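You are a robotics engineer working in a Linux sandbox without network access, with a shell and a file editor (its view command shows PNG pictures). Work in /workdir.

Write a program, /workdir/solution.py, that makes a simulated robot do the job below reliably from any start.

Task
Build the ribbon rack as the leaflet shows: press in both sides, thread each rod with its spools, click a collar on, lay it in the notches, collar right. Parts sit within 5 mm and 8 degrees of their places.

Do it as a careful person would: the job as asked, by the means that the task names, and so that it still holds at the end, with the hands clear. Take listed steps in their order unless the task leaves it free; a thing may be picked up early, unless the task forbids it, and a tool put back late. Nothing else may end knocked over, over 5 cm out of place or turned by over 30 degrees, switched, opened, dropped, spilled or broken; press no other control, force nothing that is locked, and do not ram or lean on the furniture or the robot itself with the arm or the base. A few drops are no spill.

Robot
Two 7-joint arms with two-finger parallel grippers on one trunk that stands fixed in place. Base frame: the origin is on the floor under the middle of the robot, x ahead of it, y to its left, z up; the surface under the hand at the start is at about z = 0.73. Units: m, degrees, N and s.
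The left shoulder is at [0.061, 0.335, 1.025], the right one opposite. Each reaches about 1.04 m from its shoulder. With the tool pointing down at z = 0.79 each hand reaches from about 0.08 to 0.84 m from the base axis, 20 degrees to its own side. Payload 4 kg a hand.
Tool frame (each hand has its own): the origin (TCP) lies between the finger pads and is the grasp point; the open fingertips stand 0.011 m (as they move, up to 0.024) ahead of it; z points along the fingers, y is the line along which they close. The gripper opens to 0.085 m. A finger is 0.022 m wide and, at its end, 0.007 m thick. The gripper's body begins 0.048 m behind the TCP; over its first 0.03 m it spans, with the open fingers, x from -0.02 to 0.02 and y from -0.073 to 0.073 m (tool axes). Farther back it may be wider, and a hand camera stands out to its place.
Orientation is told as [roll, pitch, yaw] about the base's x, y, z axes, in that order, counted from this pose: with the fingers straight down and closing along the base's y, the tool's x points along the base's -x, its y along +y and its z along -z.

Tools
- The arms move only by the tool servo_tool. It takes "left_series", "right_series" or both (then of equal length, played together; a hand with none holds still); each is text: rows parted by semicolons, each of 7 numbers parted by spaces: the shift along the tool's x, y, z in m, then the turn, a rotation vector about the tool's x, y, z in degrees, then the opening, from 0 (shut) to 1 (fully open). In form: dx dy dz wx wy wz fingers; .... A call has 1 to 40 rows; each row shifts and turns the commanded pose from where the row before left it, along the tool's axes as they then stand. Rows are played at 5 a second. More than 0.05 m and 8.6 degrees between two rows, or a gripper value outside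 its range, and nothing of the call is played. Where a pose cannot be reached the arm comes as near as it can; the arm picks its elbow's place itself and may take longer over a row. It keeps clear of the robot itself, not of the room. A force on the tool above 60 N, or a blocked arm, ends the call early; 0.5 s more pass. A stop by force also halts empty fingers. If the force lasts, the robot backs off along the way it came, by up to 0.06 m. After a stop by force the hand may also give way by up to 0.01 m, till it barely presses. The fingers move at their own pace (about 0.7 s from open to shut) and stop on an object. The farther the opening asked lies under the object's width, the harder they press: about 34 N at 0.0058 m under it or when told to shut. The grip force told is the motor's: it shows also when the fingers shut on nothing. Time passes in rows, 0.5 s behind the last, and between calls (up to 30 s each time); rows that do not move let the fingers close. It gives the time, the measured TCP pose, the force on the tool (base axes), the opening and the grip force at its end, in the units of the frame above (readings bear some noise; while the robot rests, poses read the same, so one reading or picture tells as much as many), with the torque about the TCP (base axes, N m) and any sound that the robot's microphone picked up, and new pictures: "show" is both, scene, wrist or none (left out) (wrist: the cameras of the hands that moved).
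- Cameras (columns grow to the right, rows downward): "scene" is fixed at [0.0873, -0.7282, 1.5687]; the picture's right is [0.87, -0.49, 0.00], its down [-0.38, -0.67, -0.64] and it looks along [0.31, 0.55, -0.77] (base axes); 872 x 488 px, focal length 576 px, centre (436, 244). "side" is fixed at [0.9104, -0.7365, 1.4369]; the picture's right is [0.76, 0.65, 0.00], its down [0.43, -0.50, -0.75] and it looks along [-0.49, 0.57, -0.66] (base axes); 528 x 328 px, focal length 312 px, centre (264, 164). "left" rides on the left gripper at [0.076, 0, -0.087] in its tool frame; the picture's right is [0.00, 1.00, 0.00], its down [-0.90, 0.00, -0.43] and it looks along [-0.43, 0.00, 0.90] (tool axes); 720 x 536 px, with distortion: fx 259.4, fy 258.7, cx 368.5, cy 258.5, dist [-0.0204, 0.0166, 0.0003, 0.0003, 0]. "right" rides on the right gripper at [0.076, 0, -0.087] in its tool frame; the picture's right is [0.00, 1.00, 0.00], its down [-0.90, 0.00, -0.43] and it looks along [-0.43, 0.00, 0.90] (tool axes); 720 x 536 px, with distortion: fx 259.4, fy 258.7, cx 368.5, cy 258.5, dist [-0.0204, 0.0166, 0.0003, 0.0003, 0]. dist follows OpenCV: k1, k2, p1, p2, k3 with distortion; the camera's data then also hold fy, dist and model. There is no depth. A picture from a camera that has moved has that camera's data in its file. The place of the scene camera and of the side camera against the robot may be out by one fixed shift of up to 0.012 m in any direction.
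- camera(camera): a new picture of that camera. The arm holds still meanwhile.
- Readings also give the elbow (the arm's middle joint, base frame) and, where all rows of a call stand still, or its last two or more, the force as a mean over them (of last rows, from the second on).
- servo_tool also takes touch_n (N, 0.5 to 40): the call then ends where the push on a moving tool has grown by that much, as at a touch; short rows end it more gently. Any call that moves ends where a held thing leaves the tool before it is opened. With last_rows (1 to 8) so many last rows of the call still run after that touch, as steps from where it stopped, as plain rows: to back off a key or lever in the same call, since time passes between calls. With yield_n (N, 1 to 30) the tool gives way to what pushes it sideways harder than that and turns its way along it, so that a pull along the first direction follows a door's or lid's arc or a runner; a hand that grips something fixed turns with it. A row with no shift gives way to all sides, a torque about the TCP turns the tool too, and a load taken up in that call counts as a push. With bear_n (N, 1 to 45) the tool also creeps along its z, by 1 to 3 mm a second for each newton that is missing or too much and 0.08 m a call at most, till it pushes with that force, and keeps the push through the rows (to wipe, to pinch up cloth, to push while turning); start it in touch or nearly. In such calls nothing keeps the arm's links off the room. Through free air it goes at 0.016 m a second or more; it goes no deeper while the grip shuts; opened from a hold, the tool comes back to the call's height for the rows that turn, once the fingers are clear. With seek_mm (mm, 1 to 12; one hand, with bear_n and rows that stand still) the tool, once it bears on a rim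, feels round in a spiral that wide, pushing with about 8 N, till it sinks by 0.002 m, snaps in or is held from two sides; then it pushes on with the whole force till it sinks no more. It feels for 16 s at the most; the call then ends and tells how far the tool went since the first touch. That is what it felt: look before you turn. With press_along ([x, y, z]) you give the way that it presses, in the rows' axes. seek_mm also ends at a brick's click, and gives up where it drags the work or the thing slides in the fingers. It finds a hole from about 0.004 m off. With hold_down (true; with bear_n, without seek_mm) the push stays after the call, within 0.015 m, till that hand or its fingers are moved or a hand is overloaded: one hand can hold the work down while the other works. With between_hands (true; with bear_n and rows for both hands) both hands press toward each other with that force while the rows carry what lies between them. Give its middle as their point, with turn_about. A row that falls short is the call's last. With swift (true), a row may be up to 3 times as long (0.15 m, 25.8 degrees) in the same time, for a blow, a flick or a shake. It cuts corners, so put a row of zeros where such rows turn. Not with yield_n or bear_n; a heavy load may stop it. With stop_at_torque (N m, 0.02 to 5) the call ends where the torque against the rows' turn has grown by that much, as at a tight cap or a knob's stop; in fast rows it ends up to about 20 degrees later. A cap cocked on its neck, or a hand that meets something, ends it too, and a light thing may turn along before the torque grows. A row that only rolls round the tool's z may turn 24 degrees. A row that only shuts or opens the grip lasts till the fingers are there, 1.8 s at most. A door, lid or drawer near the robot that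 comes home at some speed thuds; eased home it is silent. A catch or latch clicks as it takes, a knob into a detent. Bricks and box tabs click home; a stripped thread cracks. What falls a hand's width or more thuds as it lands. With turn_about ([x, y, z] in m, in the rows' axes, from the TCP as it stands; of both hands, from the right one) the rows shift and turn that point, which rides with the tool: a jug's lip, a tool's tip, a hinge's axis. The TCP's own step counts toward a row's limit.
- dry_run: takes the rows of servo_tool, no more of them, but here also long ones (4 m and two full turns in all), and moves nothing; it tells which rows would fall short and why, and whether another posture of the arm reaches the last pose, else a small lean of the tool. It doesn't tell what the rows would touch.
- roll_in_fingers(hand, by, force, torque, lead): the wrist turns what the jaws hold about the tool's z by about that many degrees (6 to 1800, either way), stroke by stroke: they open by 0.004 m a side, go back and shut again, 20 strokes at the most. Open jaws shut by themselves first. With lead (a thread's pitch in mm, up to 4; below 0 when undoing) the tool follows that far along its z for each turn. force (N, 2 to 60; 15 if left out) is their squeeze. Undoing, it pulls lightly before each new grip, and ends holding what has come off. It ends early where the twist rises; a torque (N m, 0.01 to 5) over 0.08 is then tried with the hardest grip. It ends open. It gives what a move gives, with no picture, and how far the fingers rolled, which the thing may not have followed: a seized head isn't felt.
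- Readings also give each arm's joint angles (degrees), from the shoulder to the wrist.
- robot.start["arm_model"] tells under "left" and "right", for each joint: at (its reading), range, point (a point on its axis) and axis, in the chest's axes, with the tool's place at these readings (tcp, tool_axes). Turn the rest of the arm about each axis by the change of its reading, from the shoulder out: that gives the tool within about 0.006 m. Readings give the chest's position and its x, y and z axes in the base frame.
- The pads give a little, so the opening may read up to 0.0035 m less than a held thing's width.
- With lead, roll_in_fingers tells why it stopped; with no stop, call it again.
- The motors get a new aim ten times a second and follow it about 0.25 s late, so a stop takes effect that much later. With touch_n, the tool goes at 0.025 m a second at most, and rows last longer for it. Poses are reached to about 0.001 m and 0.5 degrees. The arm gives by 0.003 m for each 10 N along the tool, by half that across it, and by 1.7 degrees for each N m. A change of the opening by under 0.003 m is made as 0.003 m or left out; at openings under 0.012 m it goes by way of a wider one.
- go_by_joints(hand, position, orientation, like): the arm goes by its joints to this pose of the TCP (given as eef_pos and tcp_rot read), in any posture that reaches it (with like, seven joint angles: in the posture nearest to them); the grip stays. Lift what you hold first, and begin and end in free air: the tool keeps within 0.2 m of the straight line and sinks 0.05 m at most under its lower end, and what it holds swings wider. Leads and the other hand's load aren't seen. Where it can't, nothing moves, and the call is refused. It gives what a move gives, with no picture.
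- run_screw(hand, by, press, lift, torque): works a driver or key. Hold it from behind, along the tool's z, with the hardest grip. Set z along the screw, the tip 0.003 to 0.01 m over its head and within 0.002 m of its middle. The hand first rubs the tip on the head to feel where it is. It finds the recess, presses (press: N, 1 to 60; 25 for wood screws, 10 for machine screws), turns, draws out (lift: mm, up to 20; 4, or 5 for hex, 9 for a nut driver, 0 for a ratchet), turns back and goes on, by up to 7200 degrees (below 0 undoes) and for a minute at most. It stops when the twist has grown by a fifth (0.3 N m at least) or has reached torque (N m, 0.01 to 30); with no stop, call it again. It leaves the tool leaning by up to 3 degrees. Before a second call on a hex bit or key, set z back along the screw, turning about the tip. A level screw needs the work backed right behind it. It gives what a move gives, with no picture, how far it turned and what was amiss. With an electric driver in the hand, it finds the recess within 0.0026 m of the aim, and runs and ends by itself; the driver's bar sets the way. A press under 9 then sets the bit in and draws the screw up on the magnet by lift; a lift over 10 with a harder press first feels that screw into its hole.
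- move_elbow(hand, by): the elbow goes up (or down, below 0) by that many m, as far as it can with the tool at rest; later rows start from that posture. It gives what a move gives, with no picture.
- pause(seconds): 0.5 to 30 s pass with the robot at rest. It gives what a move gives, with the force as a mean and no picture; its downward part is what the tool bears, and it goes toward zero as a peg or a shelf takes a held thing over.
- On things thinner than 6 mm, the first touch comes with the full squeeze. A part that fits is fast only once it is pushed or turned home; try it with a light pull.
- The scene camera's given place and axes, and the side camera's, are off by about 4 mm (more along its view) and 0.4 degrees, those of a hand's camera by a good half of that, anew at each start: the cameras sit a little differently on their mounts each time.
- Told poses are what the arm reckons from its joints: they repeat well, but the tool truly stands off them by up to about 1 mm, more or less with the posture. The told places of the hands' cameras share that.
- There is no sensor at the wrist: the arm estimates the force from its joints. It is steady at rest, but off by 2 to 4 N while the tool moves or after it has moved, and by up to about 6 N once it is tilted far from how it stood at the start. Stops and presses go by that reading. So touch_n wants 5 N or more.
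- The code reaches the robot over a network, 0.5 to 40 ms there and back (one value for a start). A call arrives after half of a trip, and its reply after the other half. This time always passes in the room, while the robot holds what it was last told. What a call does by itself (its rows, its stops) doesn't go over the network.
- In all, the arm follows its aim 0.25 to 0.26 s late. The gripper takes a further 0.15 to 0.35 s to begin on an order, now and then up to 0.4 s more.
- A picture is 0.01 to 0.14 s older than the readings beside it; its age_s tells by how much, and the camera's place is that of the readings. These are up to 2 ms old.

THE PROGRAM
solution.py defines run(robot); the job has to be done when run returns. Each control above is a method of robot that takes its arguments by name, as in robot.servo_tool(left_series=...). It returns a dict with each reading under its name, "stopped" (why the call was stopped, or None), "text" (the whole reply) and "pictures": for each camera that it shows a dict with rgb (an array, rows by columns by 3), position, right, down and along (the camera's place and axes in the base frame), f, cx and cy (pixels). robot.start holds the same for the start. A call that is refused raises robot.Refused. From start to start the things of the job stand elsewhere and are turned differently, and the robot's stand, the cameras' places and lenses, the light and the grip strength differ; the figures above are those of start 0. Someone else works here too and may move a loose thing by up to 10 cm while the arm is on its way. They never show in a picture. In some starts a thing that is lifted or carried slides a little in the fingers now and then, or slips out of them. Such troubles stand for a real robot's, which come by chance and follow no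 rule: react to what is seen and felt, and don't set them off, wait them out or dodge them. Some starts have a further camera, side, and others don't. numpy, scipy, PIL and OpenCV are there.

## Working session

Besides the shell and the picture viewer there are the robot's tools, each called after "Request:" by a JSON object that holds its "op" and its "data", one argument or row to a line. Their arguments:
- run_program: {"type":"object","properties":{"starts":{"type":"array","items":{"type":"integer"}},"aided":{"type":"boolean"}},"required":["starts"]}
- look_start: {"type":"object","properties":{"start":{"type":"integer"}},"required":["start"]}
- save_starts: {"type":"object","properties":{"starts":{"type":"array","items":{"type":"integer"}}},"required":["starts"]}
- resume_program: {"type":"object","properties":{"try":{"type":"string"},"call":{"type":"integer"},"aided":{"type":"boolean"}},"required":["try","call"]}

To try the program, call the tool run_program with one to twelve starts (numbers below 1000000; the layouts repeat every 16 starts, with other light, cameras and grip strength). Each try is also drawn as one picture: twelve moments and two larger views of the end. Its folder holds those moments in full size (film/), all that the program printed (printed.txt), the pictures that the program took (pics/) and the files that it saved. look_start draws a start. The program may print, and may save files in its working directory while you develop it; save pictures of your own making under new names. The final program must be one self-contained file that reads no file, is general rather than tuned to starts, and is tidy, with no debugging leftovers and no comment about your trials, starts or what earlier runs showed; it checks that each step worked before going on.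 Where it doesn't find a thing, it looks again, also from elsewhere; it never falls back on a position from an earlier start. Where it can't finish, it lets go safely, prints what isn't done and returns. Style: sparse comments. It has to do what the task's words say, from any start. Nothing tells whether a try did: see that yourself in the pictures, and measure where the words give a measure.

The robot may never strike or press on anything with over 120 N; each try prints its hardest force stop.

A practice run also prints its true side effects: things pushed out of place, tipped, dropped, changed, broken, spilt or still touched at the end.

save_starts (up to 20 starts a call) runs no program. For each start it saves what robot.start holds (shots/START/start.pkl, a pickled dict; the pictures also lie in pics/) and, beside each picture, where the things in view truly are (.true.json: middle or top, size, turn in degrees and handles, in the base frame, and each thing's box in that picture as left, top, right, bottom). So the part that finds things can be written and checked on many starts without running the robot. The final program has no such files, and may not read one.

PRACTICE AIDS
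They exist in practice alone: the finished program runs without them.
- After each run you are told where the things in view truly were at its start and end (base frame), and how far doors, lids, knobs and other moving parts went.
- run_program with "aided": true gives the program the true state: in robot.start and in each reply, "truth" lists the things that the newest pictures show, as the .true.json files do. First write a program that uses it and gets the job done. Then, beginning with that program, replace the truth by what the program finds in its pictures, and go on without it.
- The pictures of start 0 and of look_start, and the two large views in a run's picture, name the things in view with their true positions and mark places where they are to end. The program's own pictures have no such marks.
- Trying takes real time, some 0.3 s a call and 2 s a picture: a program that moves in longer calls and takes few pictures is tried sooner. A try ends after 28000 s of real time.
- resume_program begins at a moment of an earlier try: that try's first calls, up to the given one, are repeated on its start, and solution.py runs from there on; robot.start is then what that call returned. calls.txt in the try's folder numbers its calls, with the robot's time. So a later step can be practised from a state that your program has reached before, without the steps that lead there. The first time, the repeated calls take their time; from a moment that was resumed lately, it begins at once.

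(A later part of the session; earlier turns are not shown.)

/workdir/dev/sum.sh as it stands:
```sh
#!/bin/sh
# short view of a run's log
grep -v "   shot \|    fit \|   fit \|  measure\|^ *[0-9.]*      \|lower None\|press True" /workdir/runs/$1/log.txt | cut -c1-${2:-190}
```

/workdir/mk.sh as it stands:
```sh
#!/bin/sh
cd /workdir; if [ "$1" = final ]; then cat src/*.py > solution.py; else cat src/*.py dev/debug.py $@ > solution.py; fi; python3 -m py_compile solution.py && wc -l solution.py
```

```bash
cd /workdir && export OMP_NUM_THREADS=1 OPENBLAS_NUM_THREADS=1; cat dev/bench.py; (timeout 560 python3 /tmp/s.py 0 1 2 3 4 5 6 7 8 9 10 11 12 13 14 15 > /tmp/s1.txt 2>&1 &) ; timeout 560 python3 /tmp/s.py 017_start59 017_start60 017_start61 017_start62 017_start63 017_start70 016_start43 016_start44 016_start45 016_start46 016_start47 016_start54 015_start34 015_start35 > /tmp/s2.txt 2>&1; cat /tmp/s1.txt /tmp/s2.txt
```

```text
exec(open('/workdir/dev/off.py').read())
import os
def fresh(run, ns=range(10)):
    run = sorted(glob.glob('/workdir/runs/%s' % run))[-1]
    st = pickle.load(open(run + '/start.pkl', 'rb'))
    class R: start = st
    A = {h: Arm(R, h) for h in ('left', 'right')}; S = []
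    for n in ns:
        s = pickle.load(open(run + '/s%03d.pkl' % n, 'rb')); a = A[s['hand']]; a.reading = s['read']; S.append(Shot(s['pic'], a))
    return A, S
def front(name):
    """the survey up to the rod search"""
    if name.isdigit(): A, S, T, b = survey(int(name))
    else: A, S = fresh(name)
    arms = list(A.values()); f = '/tmp/F_%s.pkl' % name
    if os.path.exists(f):
        W, m = pickle.load(open(f, 'rb'))
        for a, x in zip(arms, m): a.mount = x
        return A, S, W
    W = Scene(); calibrate_on_pads(A['right'], S[:1]); W.anchor(S[:1])
    for a in arms: calibrate_on_pads(a, [s for s in S if s.arm is a])
    W.fit(W.base, S, 5 * MM); W.calibrate(S, arms); W.lay_out()
    W.rings += [Spool(c) for c in list(HUES) * 2]
    corners = W.kit @ grid(*np.transpose(MAT)).reshape(-1, 3)
    W.search_rests(Chart(S, corners.min(0), corners.max(0)), (Base, Side, Spool), 0)
    pickle.dump((W, [a.mount for a in arms]), open(f, 'wb'))
    return A, S, W
NAMES = [str(i) for i in range(16)] + ['012_start%d' % i for i in (0, 1, 4, 5, 7, 20)]
0 19s  | spools [-0.5  0.4 -0.5] max 2.9 min sup 80 | rods 1.3/76 1.6/75 1.3/78 | sides 74 73
1 20s  | spools [ 0.7  0.6 -0.7] max 2.2 min sup 83 | rods 0.9/71 1.5/77 1.3/76 | sides 75 71
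2 18s  | spools [-0.1  0.9 -0.4] max 2.4 min sup 71 | rods 1.5/73 1.9/74 1.9/79 | sides 71 74
3 18s  | spools [ 0.5 -0.1 -1.1] max 2.4 min sup 77 | rods 0.3/71 1.4/75 1.3/79 | sides 76 71
4 18s  | spools [-0.3  0.6 -0.5] max 2.5 min sup 76 | rods 1.6/69 1.7/74 1.5/74 | sides 66 68
5 18s  | spools [-0.2  1.  -0.3] max 2.3 min sup 84 | rods 1.3/74 1.8/73 1.2/78 | sides 73 73
6 24s  | spools [ 0.1  0.3 -0.1] max 1.3 min sup 73 | rods 0.7/79 0.8/73 0.4/72 | sides 63 65
7 18s  | spools [ 0.5  0.4 -0.3] max 1.8 min sup 81 | rods 0.6/74 0.8/75 0.9/71 | sides 69 69
8 18s  | spools [-0.4  0.9 -0.3] max 2.6 min sup 79 | rods 1.6/74 1.7/80 1.6/78 | sides 70 72
9 18s  | spools [ 0.1 -0.1 -1. ] max 1.8 min sup 73 | rods 1.8/74 0.4/73 1.2/71 | sides 71 70
10 18s  | spools [ 0.5  0.2 -0.3] max 2.2 min sup 81 | rods 0.1/72 1.0/76 0.8/76 | sides 73 73
11 22s  | spools [ 0.   1.1 -0.1] max 2.7 min sup 79 | rods 1.4/77 1.4/79 1.3/76 | sides 72 74 red spool tilt 20 sup 87
12 18s  | spools [-0.7  0.9 -1.2] max 2.1 min sup 81 | rods 1.4/75 1.0/76 1.7/77 | sides 74 71
13 23s  | spools [ 1.2  0.7 -0. ] max 2.4 min sup 78 | rods 1.3/74 1.2/76 1.2/78 | sides 78 79 pink spool tilt 17 sup 78
017_start59 25s  | spools [ 0.6  0.8 -0.3] max 2.2 min sup 71 | rods 0.8/77 1.0/77 0.7/73 | sides 77 74 red spool tilt 20 sup 71
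017_start60 19s  | spools [-0.8  0.9 -0.8] max 2.0 min sup 74 | rods 0.6/70 1.2/69 1.5/75 | sides 66 65
017_start61 24s  | spools [ 0.1 -0.4 -0.6] max 1.6 min sup 76 | rods 0.6/66 1.0/76 1.0/74 | sides 66 68 pink spool tilt 17 sup 77
017_start62 19s  | spools [-0.5 -0.4 -1. ] max 1.8 min sup 62 | rods 0.9/77 1.5/76 0.7/71 | sides 68 63
017_start63 20s  | spools [-0.5  0.7  1.1] max 2.4 min sup 77 | rods 1.5/79 1.7/70 1.6/75 | sides 74 71
017_start70 19s  | spools [ 0.4 -0.5  0. ] max 1.6 min sup 78 | rods 0.6/78 0.8/74 1.1/75 | sides 74 70
016_start43 24s  | spools [-1.  -0.1 -0.9] max 2.0 min sup 72 | rods 1.2/78 1.2/71 1.3/74 | sides 70 65 red spool tilt 20 sup 72
016_start44 20s  | spools [ 0.1 -0.  -1. ] max 1.6 min sup 76 | rods 0.6/71 0.6/74 0.6/78 | sides 72 70
016_start45 24s  | spools [-0.4  0.6 -1.2] max 2.4 min sup 79 | rods 0.9/73 1.2/77 1.1/75 | sides 75 73 pink spool tilt 17 sup 81
016_start46 20s  | spools [ 0.2 -0.4 -0.1] max 1.2 min sup 74 | rods 1.1/76 1.2/74 0.6/71 | sides 66 65
016_start47 19s  | spools [ 0.7 -0.5 -0.2] max 1.4 min sup 72 | rods 1.1/78 1.5/73 0.9/68 | sides 68 68
016_start54 19s  | spools [-0.   1.  -0.5] max 2.1 min sup 78 | rods 1.2/78 1.7/71 0.9/77 | sides 77 72
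015_start34 19s  | spools [-0.5  0.1 -0.8] max 1.9 min sup 71 | rods 0.7/77 0.7/72 0.4/71 | sides 70 61
015_start35 18s  | spools [ 0.1  0.2 -0.5] max 1.8 min sup 75 | rods 0.4/68 0.2/74 0.7/81 | sides 73 72
```

```bash
cd /workdir && export OMP_NUM_THREADS=1 OPENBLAS_NUM_THREADS=1; tail -2 /tmp/s1.txt; (timeout 500 python3 /tmp/g.py 0 1 2 3 4 5 6 7 > /tmp/g1.txt 2>&1 &); timeout 500 python3 /tmp/g.py 8 9 10 11 12 13 14 15 > /tmp/g2.txt 2>&1; sleep 20; cat /tmp/g1.txt /tmp/g2.txt; ./mk.sh
```

```text
13 23s  | spools [ 1.2  0.7 -0. ] max 2.4 min sup 78 | rods 1.3/74 1.2/76 1.2/78 | sides 78 79 pink spool tilt 17 sup 78
14 18s  | spools [ 0.6 -0.2 -0.6] max 1.5 min sup 80 | rods 0.5/77 0.6/75 0.8/76 | sides 75 74
== 0 0.524 -0.150
   take [-70. 132.  72.] l 0.1 95/54- h68 d6 t55 o27 -> [-106.  135.   77.] [ 0. -0.  1.] 3s
   take [ 35. 137.  62.] l 0.2 25/23- h80 d6 t55 o27 -> [ 95. 135.  77.] [-0. -0.  1.] 1s
== 1 0.475 -0.049
   take [-74. 130.  71.] l 0.1 80/54- h68 d6 t54 o27 -> [-106.  135.   77.] [ 0. -0.  1.] 4s
   take [162. 144.  57.] l 0.7 199/14- h56 d6 t54 o27 -> [ 94. 135.  77.] [-0. -0.  1.] 4s
== 2 0.525 0.051
   take [-105.  228.   26.] l 1.3 88/10+ h69 d14 t69 o27 -> [-106.  135.   77.] [ 0. -0.  1.] 30s
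   take [ 85. 169.  13.] l 2.1 221/19- h16 d10 t115 o50 -> [ -35. -325.   12.] [ 0.9 -0.5 -0.1] 21s
   take [ -35. -325.   12.] r 1.3 330/25- h69 d14 t70 o27 -> [ -6. 135.  77.] [-0. -0.  1.] 2s
== 3 0.476 -0.051
   take [-140.  116.   71.] l 0.1 63/54- h68 d6 t55 o27 -> [-106.  136.   77.] [ 0. -0.  1.] 2s
   take [ -5. 165.  13.] l 1.6 110/18+ h118 d20 t82 o27 -> [ 94. 136.  77.] [-0. -0.  1.] 2s
== 4 0.575 -0.049
== 5 0.575 -0.149
   take [ -5. 109.  12.] l 2.1 261/11+ h2 d11 t96 o25 -> [115. 350.  12.] [ 0.9  0.5 -0.1] 17s
   take [115. 350.  12.] l 1.1 30/13+ h66 d14 t82 o27 -> [-106.  135.   77.] [ 0. -0.  1.] 1s
== 6 0.675 -0.050
   take [-23. 180.  11.] l 2.1 45/35- h48 d17 t69 o19 -> [-105.  135.   77.] [ 0. -0.  1.] 3s
== 8 0.574 0.001
   take [-10. 102.  20.] l 2.0 106/22- h19 d16 t100 o50 -> [ 55. 350.  12.] [ 0.  -1.  -0.1] 26s
   take [ 55. 350.  12.] l 0.7 270/40+ h73 d13 t54 o27 -> [-106.  135.   77.] [ 0. -0.  1.] 2s
== 9 0.625 0.050
   take [  9. 179.  13.] l 1.6 167/13+ h134 d20 t82 o25 -> [ 94. 135.  77.] [-0. -0.  1.] 4s
   take [-114.  238.   12.] l 2.5 138/33+ h54 d18 t82 o19 -> [-106.  135.   78.] [ 0. -0.  1.] 2s
== 10 0.526 -0.150
   take [-12. 109.  12.] l 1.7 284/11+ h2 d11 t96 o25 -> [115. 350.  12.] [-0.9 -0.5 -0.1] 17s
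   take [115. 350.  12.] l 0.7 210/25+ h69 d14 t70 o27 -> [ 94. 135.  77.] [-0. -0.  1.] 2s
== 11 0.575 -0.099
   take [ 61. 140.  71.] l 0.1 71/54- h68 d6 t55 o27 -> [ 94. 135.  76.] [-0. -0.  1.] 0s
== 12 0.624 -0.149
   take [ 91. 106.  13.] r 2.7 201/7- h19 d11 t99 o50 -> [  55. -325.   12.] [-0.9  0.5 -0.1] 17s
   take [  55. -325.   12.] r 1.3 149/25+ h69 d14 t70 o27 -> [ -6. 135.  77.] [-0. -0.  1.] 2s
== 13 0.576 -0.099
   take [-65. 118.  72.] l 0.1 189/55- h68 d6 t54 o27 -> [-106.  135.   77.] [ 0. -0.  1.] 0s
== 14 0.476 -0.150
   take [ -0. 109.  27.] l 2.5 292/6- h43 d7 t82 o19 -> [-106.  135.   77.] [ 0. -0.  1.] 6s
   take [-30.  69.  26.] r 1.9 308/9+ h107 d14 t70 o27 -> [ 93. 135.  77.] [-0. -0.  1.] 3s
== 15 0.575 -0.050
   take [-13. 182.  12.] l 1.3 29/28- h47 d14 t69 o27 -> [ -6. 135.  77.] [-0. -0.  1.] 4s
   take [91. 88. 21.] r 2.0 275/18+ h117 d7 t82 o27 -> [-106.  135.   77.] [ 0. -0.  1.] 1s
2122 solution.py
```

Request:
{"op": "run_program", "data": {
  "starts": [75,77,78,50,56,53]
}}

```text
start 75: the program ran to its end; ended at 835 s after 475 calls; force stops 0; side effects: none; picture: runs/021_start75/film.png
truly, at the start (base frame, m): spool rod middle [0.469, 0.035, 0.815], turned -90.0 degrees; red ribbon spool middle [0.541, -0.338, 0.75], turned 157.0 degrees; gold ribbon spool middle [0.564, 0.255, 0.75], turned -90.0 degrees; green ribbon spool middle [0.553, -0.447, 0.75], turned -33.0 degrees; white ribbon spool middle [0.659, 0.17, 0.75], turned -90.0 degrees; spool rod middle [0.569, 0.035, 0.815], turned -90.0 degrees; blue ribbon spool middle [0.489, 0.188, 0.75], turned -99.0 degrees; white ribbon spool middle [0.435, -0.516, 0.75], turned 11.0 degrees; pink ribbon spool middle [0.469, 0.255, 0.75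], turned -90.0 degrees; red ribbon spool middle [0.71, 0.344, 0.749], turned -159.0 degrees; spool rod middle [0.636, 0.04, 0.811], turned -93.0 degrees; green ribbon spool middle [0.564, 0.17, 0.75], turned -90.0 degrees; pink ribbon spool middle [0.435, -0.409, 0.75], turned 16.0 degrees; gold ribbon spool middle [0.688, -0.448, 0.75], turned 122.0 degrees; blue ribbon spool middle [0.633, -0.355, 0.75], turned -135.0 degrees; stepped rack side middle [0.579, -0.225, 0.787], turned -90.0 degrees
truly, at the end (base frame, m): spool rod middle [0.642, -0.1, 0.829], turned 0.0 degrees; red ribbon spool middle [0.519, -0.064, 0.796], turned 180.0 degrees; gold ribbon spool middle [0.642, -0.109, 0.828], turned 0.0 degrees; green ribbon spool middle [0.519, -0.11, 0.796], turned 0.0 degrees; white ribbon spool middle [0.58, -0.087, 0.812], turned 0.0 degrees; spool rod middle [0.58, -0.1, 0.813], turned 0.0 degrees; blue ribbon spool middle [0.642, -0.131, 0.828], turned 0.0 degrees; white ribbon spool middle [0.519, -0.132, 0.796], turned 180.0 degrees; pink ribbon spool middle [0.642, -0.087, 0.828], turned 0.0 degrees; red ribbon spool middle [0.58, -0.132, 0.812], turned 180.0 degrees; spool rod middle [0.519, -0.1, 0.797], turned 0.0 degrees; green ribbon spool middle [0.642, -0.064, 0.828], turned 0.0 degrees; pink ribbon spool middle [0.58, -0.109, 0.812], turned 180.0 degrees; gold ribbon spool middle [0.519, -0.086, 0.796], turned 180.0 degrees; blue ribbon spool middle [0.58, -0.065, 0.812], turned 0.0 degrees; stepped rack side middle [0.58, -0.038, 0.795], turned -90.0 degrees
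OK []

start 77: the program ran to its end; ended at 884 s after 492 calls; force stops 0; side effects: none; picture: runs/021_start77/film.png
truly, at the start (base frame, m): spool rod middle [0.511, 0.018, 0.811], turned 65.0 degrees; red ribbon spool middle [0.564, -0.35, 0.75], turned -90.0 degrees; gold ribbon spool middle [0.564, 0.255, 0.75], turned -90.0 degrees; green ribbon spool middle [0.541, -0.426, 0.75], turned -124.0 degrees; white ribbon spool middle [0.74, 0.197, 0.75], turned -136.0 degrees; spool rod middle [0.569, 0.035, 0.815], turned -90.0 degrees; blue ribbon spool middle [0.469, 0.17, 0.75], turned -90.0 degrees; white ribbon spool middle [0.419, -0.463, 0.75], turned -19.0 degrees; pink ribbon spool middle [0.466, 0.348, 0.748], turned -174.0 degrees; red ribbon spool middle [0.703, 0.331, 0.75], turned -142.0 degrees; spool rod middle [0.669, 0.035, 0.815], turned -90.0 degrees; green ribbon spool middle [0.564, 0.17, 0.75], turned -90.0 degrees; pink ribbon spool middle [0.438, -0.332, 0.75], turned -157.0 degrees; gold ribbon spool middle [0.64, -0.419, 0.75], turned 15.0 degrees; blue ribbon spool middle [0.659, -0.35, 0.75], turned -90.0 degrees; stepped rack side middle [0.579, -0.225, 0.787], turned -90.0 degrees
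truly, at the end (base frame, m): spool rod middle [0.641, -0.1, 0.829], turned 180.0 degrees; red ribbon spool middle [0.518, -0.064, 0.796], turned 0.0 degrees; gold ribbon spool middle [0.641, -0.109, 0.828], turned 0.0 degrees; green ribbon spool middle [0.517, -0.109, 0.796], turned 0.0 degrees; white ribbon spool middle [0.58, -0.087, 0.812], turned 180.0 degrees; spool rod middle [0.58, -0.099, 0.813], turned 0.0 degrees; blue ribbon spool middle [0.58, -0.064, 0.812], turned 0.0 degrees; white ribbon spool middle [0.517, -0.131, 0.796], turned 180.0 degrees; pink ribbon spool middle [0.641, -0.087, 0.828], turned 0.0 degrees; red ribbon spool middle [0.58, -0.131, 0.812], turned 180.0 degrees; spool rod middle [0.517, -0.1, 0.797], turned 0.0 degrees; green ribbon spool middle [0.641, -0.064, 0.828], turned 0.0 degrees; pink ribbon spool middle [0.58, -0.109, 0.812], turned 180.0 degrees; gold ribbon spool middle [0.517, -0.086, 0.796], turned 180.0 degrees; blue ribbon spool middle [0.641, -0.132, 0.828], turned 180.0 degrees; stepped rack side middle [0.579, -0.038, 0.795], turned -90.0 degrees
OK []

start 78: the program ran to its end; ended at 1003 s after 544 calls; force stops 0; side effects: none; picture: runs/021_start78/film.png
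truly, at the start (base frame, m): spool rod middle [0.446, -0.081, 0.765], turned -138.0 degrees; red ribbon spool middle [0.464, -0.4, 0.75], turned -90.0 degrees; gold ribbon spool middle [0.461, 0.229, 0.75], turned 10.0 degrees; green ribbon spool middle [0.445, -0.561, 0.75], turned 136.0 degrees; white ribbon spool middle [0.668, 0.126, 0.75], turned -178.0 degrees; spool rod middle [0.469, -0.014, 0.815], turned -91.0 degrees; blue ribbon spool middle [0.369, 0.12, 0.75], turned -90.0 degrees; white ribbon spool middle [0.298, -0.474, 0.75], turned -117.0 degrees; pink ribbon spool middle [0.369, 0.205, 0.75], turned -90.0 degrees; red ribbon spool middle [0.565, 0.28, 0.75], turned -123.0 degrees; spool rod middle [0.475, -0.041, 0.766], turned -40.0 degrees; green ribbon spool middle [0.464, 0.12, 0.75], turned -90.0 degrees; pink ribbon spool middle [0.355, -0.386, 0.75], turned -69.0 degrees; gold ribbon spool middle [0.558, -0.57, 0.75], turned -178.0 degrees; blue ribbon spool middle [0.581, -0.393, 0.75], turned -75.0 degrees; stepped rack side middle [0.479, -0.275, 0.787], turned -90.0 degrees
truly, at the end (base frame, m): spool rod middle [0.418, -0.148, 0.797], turned 180.0 degrees; red ribbon spool middle [0.418, -0.113, 0.796], turned 0.0 degrees; gold ribbon spool middle [0.418, -0.136, 0.796], turned 179.0 degrees; green ribbon spool middle [0.418, -0.158, 0.796], turned 179.0 degrees; white ribbon spool middle [0.48, -0.135, 0.812], turned 180.0 degrees; spool rod middle [0.48, -0.149, 0.813], turned 0.0 degrees; blue ribbon spool middle [0.541, -0.181, 0.828], turned 0.0 degrees; white ribbon spool middle [0.418, -0.18, 0.796], turned 0.0 degrees; pink ribbon spool middle [0.541, -0.137, 0.828], turned 0.0 degrees; red ribbon spool middle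 [0.479, -0.18, 0.812], turned 180.0 degrees; spool rod middle [0.541, -0.15, 0.829], turned 0.0 degrees; green ribbon spool middle [0.541, -0.114, 0.828], turned 0.0 degrees; pink ribbon spool middle [0.48, -0.158, 0.812], turned 0.0 degrees; gold ribbon spool middle [0.541, -0.159, 0.828], turned 0.0 degrees; blue ribbon spool middle [0.48, -0.113, 0.812], turned 0.0 degrees; stepped rack side middle [0.479, -0.088, 0.795], turned -90.0 degrees
OK ['882:the rod slipped out of the fingers']

start 50: the program ran to its end; ended at 1133 s after 607 calls; force stops 0; side effects: none; picture: runs/021_start50/film.png
truly, at the start (base frame, m): spool rod middle [0.421, 0.278, 0.764], turned 44.0 degrees; red ribbon spool middle [0.514, -0.2, 0.75], turned -90.0 degrees; gold ribbon spool middle [0.514, 0.405, 0.75], turned -90.0 degrees; green ribbon spool middle [0.506, -0.357, 0.75], turned 81.0 degrees; white ribbon spool middle [0.613, 0.365, 0.75], turned 167.0 degrees; spool rod middle [0.611, 0.219, 0.751], turned -62.0 degrees; blue ribbon spool middle [0.426, 0.314, 0.75], turned -128.0 degrees; white ribbon spool middle [0.371, -0.327, 0.75], turned 49.0 degrees; pink ribbon spool middle [0.418, 0.481, 0.75], turned 124.0 degrees; red ribbon spool middle [0.689, 0.415, 0.75], turned -26.0 degrees; spool rod middle [0.619, 0.185, 0.815], turned -91.0 degrees; green ribbon spool middle [0.514, 0.32, 0.75], turned -90.0 degrees; pink ribbon spool middle [0.366, -0.191, 0.75], turned 117.0 degrees; gold ribbon spool middle [0.62, -0.331, 0.75], turned -55.0 degrees; blue ribbon spool middle [0.586, -0.23, 0.75], turned -111.0 degrees; stepped rack side middle [0.529, -0.075, 0.787], turned -90.0 degrees
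truly, at the end (base frame, m): spool rod middle [0.588, 0.05, 0.829], turned 180.0 degrees; red ribbon spool middle [0.465, 0.086, 0.796], turned 0.0 degrees; gold ribbon spool middle [0.465, 0.064, 0.796], turned -179.0 degrees; green ribbon spool middle [0.588, 0.086, 0.828], turned 180.0 degrees; white ribbon spool middle [0.526, 0.062, 0.812], turned 180.0 degrees; spool rod middle [0.526, 0.049, 0.813], turned 0.0 degrees; blue ribbon spool middle [0.526, 0.085, 0.812], turned 0.0 degrees; white ribbon spool middle [0.465, 0.019, 0.796], turned 180.0 degrees; pink ribbon spool middle [0.526, 0.04, 0.812], turned 180.0 degrees; red ribbon spool middle [0.526, 0.018, 0.812], turned 0.0 degrees; spool rod middle [0.465, 0.051, 0.797], turned 0.0 degrees; green ribbon spool middle [0.465, 0.041, 0.796], turned 180.0 degrees; pink ribbon spool middle [0.589, 0.062, 0.828], turned 0.0 degrees; gold ribbon spool middle [0.588, 0.04, 0.828], turned 180.0 degrees; blue ribbon spool middle [0.588, 0.018, 0.828], turned 0.0 degrees; stepped rack side middle [0.526, 0.112, 0.795], turned -90.0 degrees
OK ['178:there is no way to put the rod in its place', '649:the white spool was missed']

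start 56: the program ran to its end; ended at 884 s after 500 calls; force stops 0; side effects: none; picture: runs/021_start56/film.png
truly, at the start (base frame, m): spool rod middle [0.565, 0.102, 0.758], turned -112.0 degrees; red ribbon spool middle [0.564, -0.25, 0.75], turned -90.0 degrees; gold ribbon spool middle [0.564, 0.355, 0.75], turned -90.0 degrees; green ribbon spool middle [0.558, -0.376, 0.75], turned -169.0 degrees; white ribbon spool middle [0.703, 0.285, 0.75], turned 96.0 degrees; spool rod middle [0.569, 0.135, 0.815], turned -89.0 degrees; blue ribbon spool middle [0.469, 0.27, 0.75], turned -90.0 degrees; white ribbon spool middle [0.433, -0.324, 0.75], turned 117.0 degrees; pink ribbon spool middle [0.435, 0.343, 0.75], turned 35.0 degrees; red ribbon spool middle [0.733, 0.356, 0.75], turned 89.0 degrees; spool rod middle [0.669, 0.135, 0.815], turned -90.0 degrees; green ribbon spool middle [0.563, 0.257, 0.75], turned -7.0 degrees; pink ribbon spool middle [0.434, -0.244, 0.75], turned 11.0 degrees; gold ribbon spool middle [0.635, -0.404, 0.75], turned -74.0 degrees; blue ribbon spool middle [0.691, -0.242, 0.75], turned 1.0 degrees; stepped rack side middle [0.579, -0.125, 0.787], turned -90.0 degrees
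truly, at the end (base frame, m): spool rod middle [0.642, 0.0, 0.829], turned -180.0 degrees; red ribbon spool middle [0.518, 0.037, 0.796], turned 0.0 degrees; gold ribbon spool middle [0.518, 0.015, 0.796], turned -180.0 degrees; green ribbon spool middle [0.642, 0.036, 0.828], turned 0.0 degrees; white ribbon spool middle [0.579, 0.014, 0.812], turned 0.0 degrees; spool rod middle [0.579, 0.001, 0.813], turned 0.0 degrees; blue ribbon spool middle [0.579, 0.037, 0.812], turned 0.0 degrees; white ribbon spool middle [0.518, -0.03, 0.796], turned 180.0 degrees; pink ribbon spool middle [0.642, 0.013, 0.828], turned -180.0 degrees; red ribbon spool middle [0.579, -0.031, 0.812], turned -180.0 degrees; spool rod middle [0.518, 0.001, 0.797], turned 0.0 degrees; green ribbon spool middle [0.518, -0.008, 0.796], turned 0.0 degrees; pink ribbon spool middle [0.579, -0.009, 0.812], turned 0.0 degrees; gold ribbon spool middle [0.642, -0.009, 0.828], turned -180.0 degrees; blue ribbon spool middle [0.642, -0.031, 0.828], turned -180.0 degrees; stepped rack side middle [0.579, -0.061, 0.795], turned -90.0 degrees
OK []

start 53: the program ran to its end; ended at 1292 s after 775 calls; force stops 0; side effects: none; picture: runs/021_start53/film.png
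truly, at the start (base frame, m): spool rod middle [0.57, -0.042, 0.751], turned 85.0 degrees; red ribbon spool middle [0.564, -0.4, 0.75], turned -90.0 degrees; gold ribbon spool middle [0.564, 0.205, 0.75], turned -90.0 degrees; green ribbon spool middle [0.541, -0.51, 0.75], turned -89.0 degrees; white ribbon spool middle [0.733, 0.117, 0.75], turned -65.0 degrees; spool rod middle [0.569, -0.015, 0.815], turned -90.0 degrees; blue ribbon spool middle [0.469, 0.12, 0.75], turned -90.0 degrees; white ribbon spool middle [0.468, -0.537, 0.75], turned -28.0 degrees; pink ribbon spool middle [0.492, 0.203, 0.75], turned 0.0 degrees; red ribbon spool middle [0.692, 0.287, 0.75], turned 106.0 degrees; spool rod middle [0.669, -0.015, 0.815], turned -90.0 degrees; green ribbon spool middle [0.564, 0.12, 0.75], turned -90.0 degrees; pink ribbon spool middle [0.469, -0.4, 0.75], turned -90.0 degrees; gold ribbon spool middle [0.655, -0.45, 0.75], turned -136.0 degrees; blue ribbon spool middle [0.764, -0.427, 0.75], turned -21.0 degrees; stepped rack side middle [0.579, -0.275, 0.787], turned -90.0 degrees
truly, at the end (base frame, m): spool rod middle [0.642, -0.15, 0.829], turned -180.0 degrees; red ribbon spool middle [0.519, -0.113, 0.796], turned 0.0 degrees; gold ribbon spool middle [0.643, -0.159, 0.828], turned 0.0 degrees; green ribbon spool middle [0.518, -0.159, 0.796], turned 0.0 degrees; white ribbon spool middle [0.58, -0.136, 0.812], turned 0.0 degrees; spool rod middle [0.58, -0.15, 0.813], turned 0.0 degrees; blue ribbon spool middle [0.58, -0.114, 0.812], turned 0.0 degrees; white ribbon spool middle [0.519, -0.18, 0.796], turned -180.0 degrees; pink ribbon spool middle [0.642, -0.138, 0.828], turned -180.0 degrees; red ribbon spool middle [0.58, -0.181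, 0.812], turned -180.0 degrees; spool rod middle [0.518, -0.149, 0.797], turned 0.0 degrees; green ribbon spool middle [0.643, -0.115, 0.828], turned 0.0 degrees; pink ribbon spool middle [0.58, -0.159, 0.812], turned 0.0 degrees; gold ribbon spool middle [0.518, -0.136, 0.796], turned 0.0 degrees; blue ribbon spool middle [0.643, -0.182, 0.828], turned -180.0 degrees; stepped rack side middle [0.58, -0.211, 0.795], turned -90.0 degrees
OK ['429:the rod does not go in']
```

```bash
cd /workdir; sh dev/sum.sh 021_start78 170 | awk '$1>840' | head -30; echo ----; sh dev/sum.sh 021_start50 170 | awk '($1>100 && $1<330) || ($1>620 && $1<760)' | head -40; echo ----; sh dev/sum.sh 021_start53 170 | awk '$1<640' | head -40
```

```text
 841.3 CLICK_COLLAR rod
 859.8 LAY rod
 859.8   TAKE rod [ 94.5 135.9  76. ] 4.40 left az77 tilt79 cam+1.0 in part [ 3.3 15.4 72.8] open 66
 882.8 TROUBLE lay the rod slipped out of the fingers
 882.8 LOOK_AGAIN
 932.9   review 28/44 62/44 68/44 36/44 0/0 0/0 9/44 14/44 59/1533 61/1345 58/1138 lost
 932.9   search rod (array([-39.3, 106.4,  34.8]), array([-0.9,  0.4, -0.1]))
 932.9 LAY rod
 932.9   TAKE rod [-39.3 106.4  34.8] 8.63 left az124 tilt33 cam-0.5 in part [ 7.7 12.9 75.5] open 58
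 986.6 INSPECT
 995.2   review 41/44 10/29 36/44 61/875 50/863 51/885 53/846 lost
 995.2 WITHDRAW
1002.5 END [] cpu 72
----
 106.7 STAND 1
 106.7   TAKE rod [ 86.1 169.1  11.9] 2.13 left az221 tilt19 cam-0.3 in part [-10.8  -1.2  16.9] open 50
 151.3 STAND 1
 151.3   TAKE rod [ -35.6 -325.7   11.1] 1.40 right az330 tilt26 cam-0.4 in part [-16.    0.   69.8] open 27
 178.0 TROUBLE stand there is no way to put the rod in its place
 178.0 PUT_AWAY <<run_path>.Arm object at 0x7fce80700050>
 191.8 LOOK_AGAIN
 230.2   review 0/0 0/0 0/0 0/0 0/0 0/0 0/0 0/0 92/1050 70/700 69/672 75/715 69/738 89/472 89/482 85/435 90/618 84/493 85/569 89/330 91/599 81/602 72/421 89/498 82/305 73
 230.2   search rod (array([-129.7, -210. ,   12.3]), array([-0.5,  0.9, -0.1]))
 230.2 STAND 1
 230.2   TAKE rod [-129.7 -210.    12.3] 1.55 left az119 tilt13 cam+0.2 in part [  7.  -17.5 118.6] open 27
 264.3 PRESS_SIDE left
 264.3   TAKE side [   4.1 -125.    48.1] 1.12 left az352 tilt0 cam-0.0 in part [22. -0. 76.] open 18
 315.5 PRESS_SIDE right
 315.5   TAKE side [   4.2 -175.1   47.9] 0.02 left az100 tilt0 cam+0.0 in part [22.  0. 76.] open 26
 630.6 THREAD rod
 630.6   TAKE white spool [ 88.7 315.5  10.6] 0.66 left az259 tilt38 cam+0.6 in part [-0.6 -3.6 11.7] open 66
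 649.8   take failed: ['[ 86.9 311.7  81.7] F[-0.3 -0.5 -0.2] g66.0', '[ 88.5 311.7  52. ] F[-0.3 -0.3 -1.1] g66.0', '[ 87.6 311.1  22.4] F[-1.6  2.  -1.4] g66.0', '[ 87.
 649.8 TROUBLE thread the white spool was missed
 649.8 LOOK_AGAIN
 691.8   review 56/44 50/44 53/44 61/43 0/0 54/44 50/44 61/44 72/1957 71/1450 79/786 79/791 43/695 79/788 68/747 86/444 88/484 91/642 82/489 84/511 4/674 87/456 86/568 80
 691.8   search white spool (array([ 73.6, 219.9,  10.8]), array([-0., -0.,  1.]))
 691.8 THREAD rod
 691.8   TAKE white spool [ 73.6 219.9  10.8] 0.54 right az180 tilt38 cam+0.6 in part [-3.7  0.  11.7] open 66
 727.1 THREAD rod
 727.1   TAKE pink spool [-106.7  432.1   10.8] 1.08 left az289 tilt30 cam+0.5 in part [ 1.  -2.8 12.2] open 66
----
   0.0 SURVEY
  58.6   search missing | rods (array([ 94.1, 134.9,   3.3]), array([ 93.9, 134.9, 148.3])) (array([ -5.9, 134.8,   3.2]), array([ -6.1, 135.1, 148.2])) (array([-76.7, 11
  58.6 STAND 1
  58.6   TAKE rod [ -5.5 108.7  12. ] 2.08 left az262 tilt11 cam+0.0 in part [-9.6 -7.1  2.7] open 25
 116.2 STAND 1
 116.2   TAKE rod [114.3 347.9  11.2] 1.01 left az31 tilt14 cam+0.2 in part [-14.9   0.   66.1] open 27
 210.4 PRESS_SIDE left
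 210.4   TAKE side [   4.2 -174.8   48.1] 1.31 right az155 tilt0 cam+0.0 in part [22.  0. 76.] open 18
 252.2 PRESS_SIDE right
 252.2   TAKE side [   4.1 -124.9   48.1] 0.01 right az310 tilt0 cam-0.0 in part [22. -0. 76.] open 26
 286.2 THREAD rod
 286.2   TAKE green spool [-11.2 270.6   9.7] 0.29 right az180 tilt38 cam+0.6 in part [-4.3  0.  12.5] open 66
 319.5 STAND 1
 319.5   TAKE rod [-105.1  134.9   76.3] 1.59 right az293 tilt53 cam-0.8 in part [ 2.7 -6.  80.6] open 27
 429.4 TROUBLE stand the rod does not go in
 429.4 PUT_AWAY <<run_path>.Arm object at 0x7f74d0738050>
 529.0   dry: right hand would fall short: row 9, 10 (row 9: joint 6 at its end (1 is at the shoulder); short by 0.021 m and 3.0 degrees; no clear posture reaches the las
 529.0   dry: right hand would fall short: row 10, 11 (row 10: joint 4, 6 at its end (1 is at the shoulder); short by 0.031 m and 3.0 degrees; no clear posture reaches th
 529.0   dry: right hand would fall short: row 11, 12 (row 11: joint 4, 6 at its end (1 is at the shoulder); short by 0.035 m and 3.0 degrees; no clear posture reaches th
 533.4   SWING right [  9.  23.   1. 107.  65.  63.  58.] [  9.  23.   0. 108.  66.  62.  58.]
 534.2   dry: right hand would fall short: row 8, 9 (row 8: joint 6 at its end (1 is at the shoulder); short by 0.018 m and 1.0 degrees; no clear posture reaches the last
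 534.2   dry: right hand would fall short: row 9, 10 (row 9: joint 4, 6 at its end (1 is at the shoulder); short by 0.04 m and 1.0 degrees; no clear posture reaches the l
 534.2   dry: right hand would fall short: row 10, 11 (row 10: joint 4, 6 at its end (1 is at the shoulder); short by 0.04 m and 1.0 degrees; no clear posture reaches the
 546.1 LOOK_AGAIN
 592.3   review 0/0 8/44 8/44 8/44 12/44 0/0 12/44 13/44 71/1959 74/678 73/683 79/496 90/417 86/456 78/600 85/656 88/630 74/506 82/575 81/392 86/505 87/402 84/447 85/294 
 592.3   search rod (array([-113.5,  136.5,   94. ]), array([0., 0., 1.]))
 592.3 STAND 1
 592.3   TAKE rod [-113.5  136.5   94. ] 0.07 left az52 tilt55 cam-0.8 in part [ 4.4  4.9 80.6] open 27
```

View /workdir/runs/021_start53/film.png

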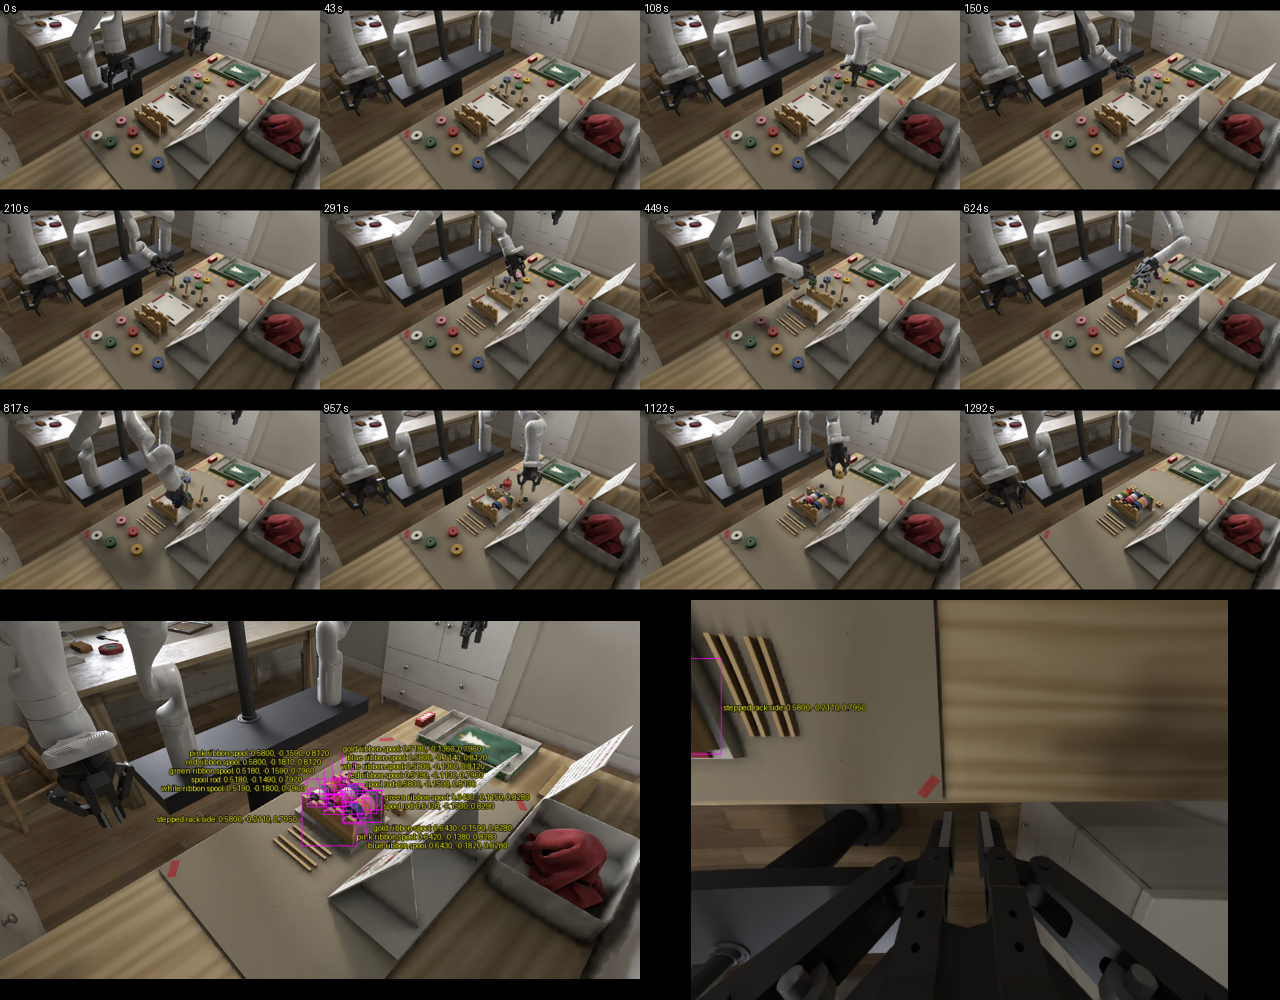

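```bash
cd /workdir && awk '$1>286 && $1<345' runs/021_start53/log.txt | cut -c1-220; echo ...; awk '$1>525 && $1<660' runs/021_start53/log.txt | grep -v "dry:" | cut -c1-200 | head -50
```

```text
 286.2   shot 22 right bias [ 0.1 -0.2 -0.8] j [22. 43. 18. 78. 14. 61.  2.]
 286.2   fit base 83/284 moved [ 0.3  0.1 -0.2] tilt 0.1
 286.2 THREAD rod
 286.2   TAKE green spool [-11.2 270.6   9.7] 0.29 right az180 tilt38 cam+0.6 in part [-4.3  0.  12.5] open 66
 291.3   shot 23 right bias [ 0.2 -0.1 -0.5] j [76. 55. 37. 85. -5. 24. 63.]
 291.3   fit green spool 84/105 moved [0.9 0.2 0.3] tilt 0.0
 303.4   shot 24 right bias [ 0.3 -0.1 -0.5] j [ 97.  41.  50.  97. -10.  51.  92.]
 303.4   fit rod 65/98 moved [ 7.1 -0.7 -0. ] tilt 0.0
 303.4   measure az150 tilt37 cam+0.6 hold [ 0.2  0.  -0.7] [-0.  -0.4 -0. ] gap 50.2 supports 86/95 86/95 63/85 82/88 45/86 48/86 65/98
 305.2   shot 25 right bias [ 0.1 -0.3 -0.5] j [93. 47. 50. 88. -5. 61. 96.]
 305.2   fit rod 61/85 moved [-0.4 -0.4 -0.3] tilt 0.6
 305.2   measure az140 tilt38 cam+0.6 hold [-0.  0.  0.] [-0.  -0.1 -0. ] gap 50.2 supports 83/95 83/95 63/85 75/84 41/81 47/87 61/85
 307.8      right [-108.4  136.7  178.1] F [-0.1  0.9 -1. ] gap 50.2 
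 309.9      right [-108.5  137.7  166.8] F [0.4 0.5 0.2] gap 50.2 
 315.4      right [-108.6  137.8   58.3] F [0.3 0.3 0.1] gap 50.2 
 315.4   lower None
 319.5   shot 26 right bias [ 0.4 -0.2 -0.6] j [89. 46. 50. 90. -7. 56. 93.]
 319.5   fit rod 93/47 moved [ 0.3 -0.2 -0.6] tilt 1.2
 319.5 STAND 1
 319.5   TAKE rod [-105.1  134.9   76.3] 1.59 right az293 tilt53 cam-0.8 in part [ 2.7 -6.  80.6] open 27
 323.4   shot 27 right bias [ 0.2 -0.2 -0.1] j [14. 48.  8. 91. 59. 76. 38.]
 323.4   fit rod 74/129 moved [-0.3 -0.5 -0.7] tilt 0.1
 332.9   shot 28 right bias [ 0.3  0.1 -0.2] j [14. 52.  8. 87. 56. 79. 37.]
 332.9   fit block 29/44 moved [0. 0. 0.] tilt 0.0
 332.9   measure az299 tilt54 cam-0.8 hold [-1.   0.1  0.6] [ 0.  -0.1 -0. ] gap 10.6 supports 11/155 21/125 12/143 23/121 20/99 25/43 29/44
 336.0      right [-108.6  130.6  109. ] F [ 2.4  0.4 -1. ] gap 10.6 
 337.8      right [-108.7  130.7  102.6] F [ 1.6  0.2 -0.9] gap 10.6 stopped in row 6 (right hand): the force on the tool changed by as much as was asked; the commanded pose now lies on the row's line, as far along as th
 338.9      right [-108.3  130.3  109.1] F [ 0.9 -0.2 -1.8] gap 10.6 
 340.0      right [-108.6  129.   109. ] F [ 0.7  0.3 -0.9] gap 10.6 
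 341.9      right [-107.7  128.4  102.5] F [ 1.5 -0.2  0.1] gap 10.6 stopped in row 7 (right hand): the force on the tool changed by as much as was asked; the commanded pose now lies on the row's line, as far along as th
 343.0      right [-107.5  128.2  109.5] F [ 1.8 -0.1 -1.4] gap 10.6 
 344.1      right [-109.2  131.2  109.1] F [ 1.5 -0.8 -0.8] gap 10.6 
...
 526.0      right [-114.9  128.5  108.7] F [ 1.6  1.3 -0.6] gap 10.6 
 527.8      right [-114.8  128.3  102.2] F [1.7 0.4 0.4] gap 10.6 stopped in row 6 (right hand): the force on the tool changed by as much as was asked; the commanded pose now lies on the row's line, a
 529.0      right [-114.3  128.6  108.8] F [ 2.1  0.7 -0.8] gap 10.6 
 533.4   SWING right [  9.  23.   1. 107.  65.  63.  58.] [  9.  23.   0. 108.  66.  62.  58.]
 543.1      right [-112.6  131.   101.9] F [ 1.  -0.1  0.5] gap 10.6 stopped in row 40 (right hand): the force on the tool changed by as much as was asked; the commanded pose now lies on the row's lin
 546.1 LOOK_AGAIN
 549.6   shot 30 right bias [ 0.3 -0.2 -0.3] j [15. 49. 27. 53.  3. 93. 67.]
 553.0   shot 31 right bias [ 0.6 -0.2 -0.2] j [ 38.  20.  50. 101.  16.  55. 133.]
 563.6   shot 32 right bias [ 0.5 -0.5 -0.3] j [  21.   18.  -25.  101.  -27.   44. -135.]
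 573.5   shot 33 right bias [ 0.6 -0.3 -0.5] j [ 24.  49.  29.  48.  43.  95. 121.]
 583.7   shot 34 left bias [-0.9  0.   0.1] j [-23.  22. -19.  94.  23.  50. 128.]
 586.8   shot 35 left bias [-1.1  0.3 -0.3] j [ 10.  37. -12.  75. -10.  71. 124.]
 589.2   shot 36 left bias [-0.8  0.2 -0.3] j [ 24.  42. -21.  90. -40.  61. 121.]
 592.3   shot 37 left bias [-1.4  0.3 -0.2] j [-20.  51.   7.  38. -19.  97.  27.]
 592.3   review 0/0 8/44 8/44 8/44 12/44 0/0 12/44 13/44 71/1959 74/678 73/683 79/496 90/417 86/456 78/600 85/656 88/630 74/506 82/575 81/392 86/505 87/402 84/447 85/294 85/218 lost
 592.3   search rod (array([-113.5,  136.5,   94. ]), array([0., 0., 1.]))
 592.3 STAND 1
 592.3   TAKE rod [-113.5  136.5   94. ] 0.07 left az52 tilt55 cam-0.8 in part [ 4.4  4.9 80.6] open 27
 601.7   shot 38 left bias [-1.3 -0.2 -0.3] j [-18.  53.   8.  77. -54.  88. -43.]
 601.7   fit rod 81/132 moved [-0.8  0.3 -0.4] tilt 0.3
 611.4   shot 39 left bias [-1.4 -0.  -0.3] j [-18.  56.   8.  79. -56.  84. -38.]
 611.4   fit block 77/44 moved [6.5 1.8 0. ] tilt 0.0
 611.4   measure az54 tilt55 cam-0.8 hold [-0.2 -0.1  0. ] [ 0.   0.4 -0. ] gap 10.6 supports 13/130 20/132 11/144 15/120 17/161 26/44 77/44
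 614.3   shot 40 left bias [-1.3  0.2 -0.1] j [-16.  55.   8.  83. -59.  81. -38.]
 614.3   fit block 79/44 moved [0.3 0.4 0.2] tilt 0.0
 614.3   measure az59 tilt56 cam-0.8 hold [-0.  -0.   0.1] [ 0.  0. -0.] gap 10.6 supports 15/127 19/128 18/148 19/121 17/138 24/48 79/44
 617.5      left [-101.8  144.4  108.3] F [0.9 0.  1. ] gap 10.6 
 619.3      left [-101.5  144.4  102.4] F [1.  0.  1.1] gap 10.6 stopped in row 7 (left hand): the force on the tool changed by as much as was asked; the commanded pose now lies on the row's line, as 
 620.4      left [-101.5  144.6  108.8] F [ 1.8 -2.2 -1.5] gap 10.6 
 621.5      left [-101.   145.1  108.6] F [ 1.  -1.1 -0.2] gap 10.6 
 623.5      left [-100.9  146.3  102.2] F [ 0.5 -0.1 -0.3] gap 10.6 stopped in row 7 (left hand): the force on the tool changed by as much as was asked; the commanded pose now lies on the row's line, 
 624.7      left [-100.9  146.5  109.4] F [ 0.5 -1.1  0.3] gap 10.6 
 625.8      left [-101.9  143.7  109.1] F [0.9 1.  1.2] gap 10.6 
 627.7      left [-101.7  143.3  102.2] F [-0.6  0.5  0.1] gap 10.6 stopped in row 7 (left hand): the force on the tool changed by as much as was asked; the commanded pose now lies on the row's line, 
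 628.8      left [-101.5  143.5  109.2] F [ 0.6  0.5 -0.6] gap 10.6 
 629.9      left [-102.9  144.8  108.9] F [ 0.2  1.2 -0.1] gap 10.6 
 631.8      left [-102.8  145.6  102.3] F [0.4 1.  1.4] gap 10.6 stopped in row 7 (left hand): the force on the tool changed by as much as was asked; the commanded pose now lies on the row's line, as 
 632.9      left [-102.5  145.7  109. ] F [ 1.2 -0.3 -0.7] gap 10.6 
 634.0      left [-100.7  143.9  108.8] F [ 0.  -0.2  2.4] gap 10.6 
 636.1      left [-100.   143.4  102.3] F [1.8 0.6 1. ] gap 10.6 stopped in row 8 (left hand): the force on the tool changed by as much as was asked; the commanded pose now lies on the row's line, as 
 637.2      left [-99.8 143.3 108.9] F [ 0.3 -0.3  0.5] gap 10.6 
 638.3      left [-99.5 147.3 109.1] F [-0.7  0.6  1.4] gap 10.6 
 640.4      left [-100.1  146.6  102.2] F [ 0.3 -1.6  1.3] gap 10.6 stopped in row 8 (left hand): the force on the tool changed by as much as was asked; the commanded pose now lies on the row's line, 
 641.5      left [-100.3  146.5  108.8] F [ 0.2 -0.3  0.7] gap 10.6 
 642.6      left [-102.3  142.7  109.3] F [ 1.9 -0.6  0.1] gap 10.6 
 644.7      left [-103.   141.3   97.6] F [ 0.1 -0.6  1. ] gap 10.6 
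 646.4      left [-103.3  141.4   86.2] F [-0.2  0.2  1. ] gap 10.6 
 646.4   lower None
 649.7   shot 41 left bias [-1.2 -0.  -0.4] j [-16.  54.   6.  83. -58.  81. -40.]
 649.7   fit rod 79/130 moved [-1.4 -2.5 -1.1] tilt 0.0
```

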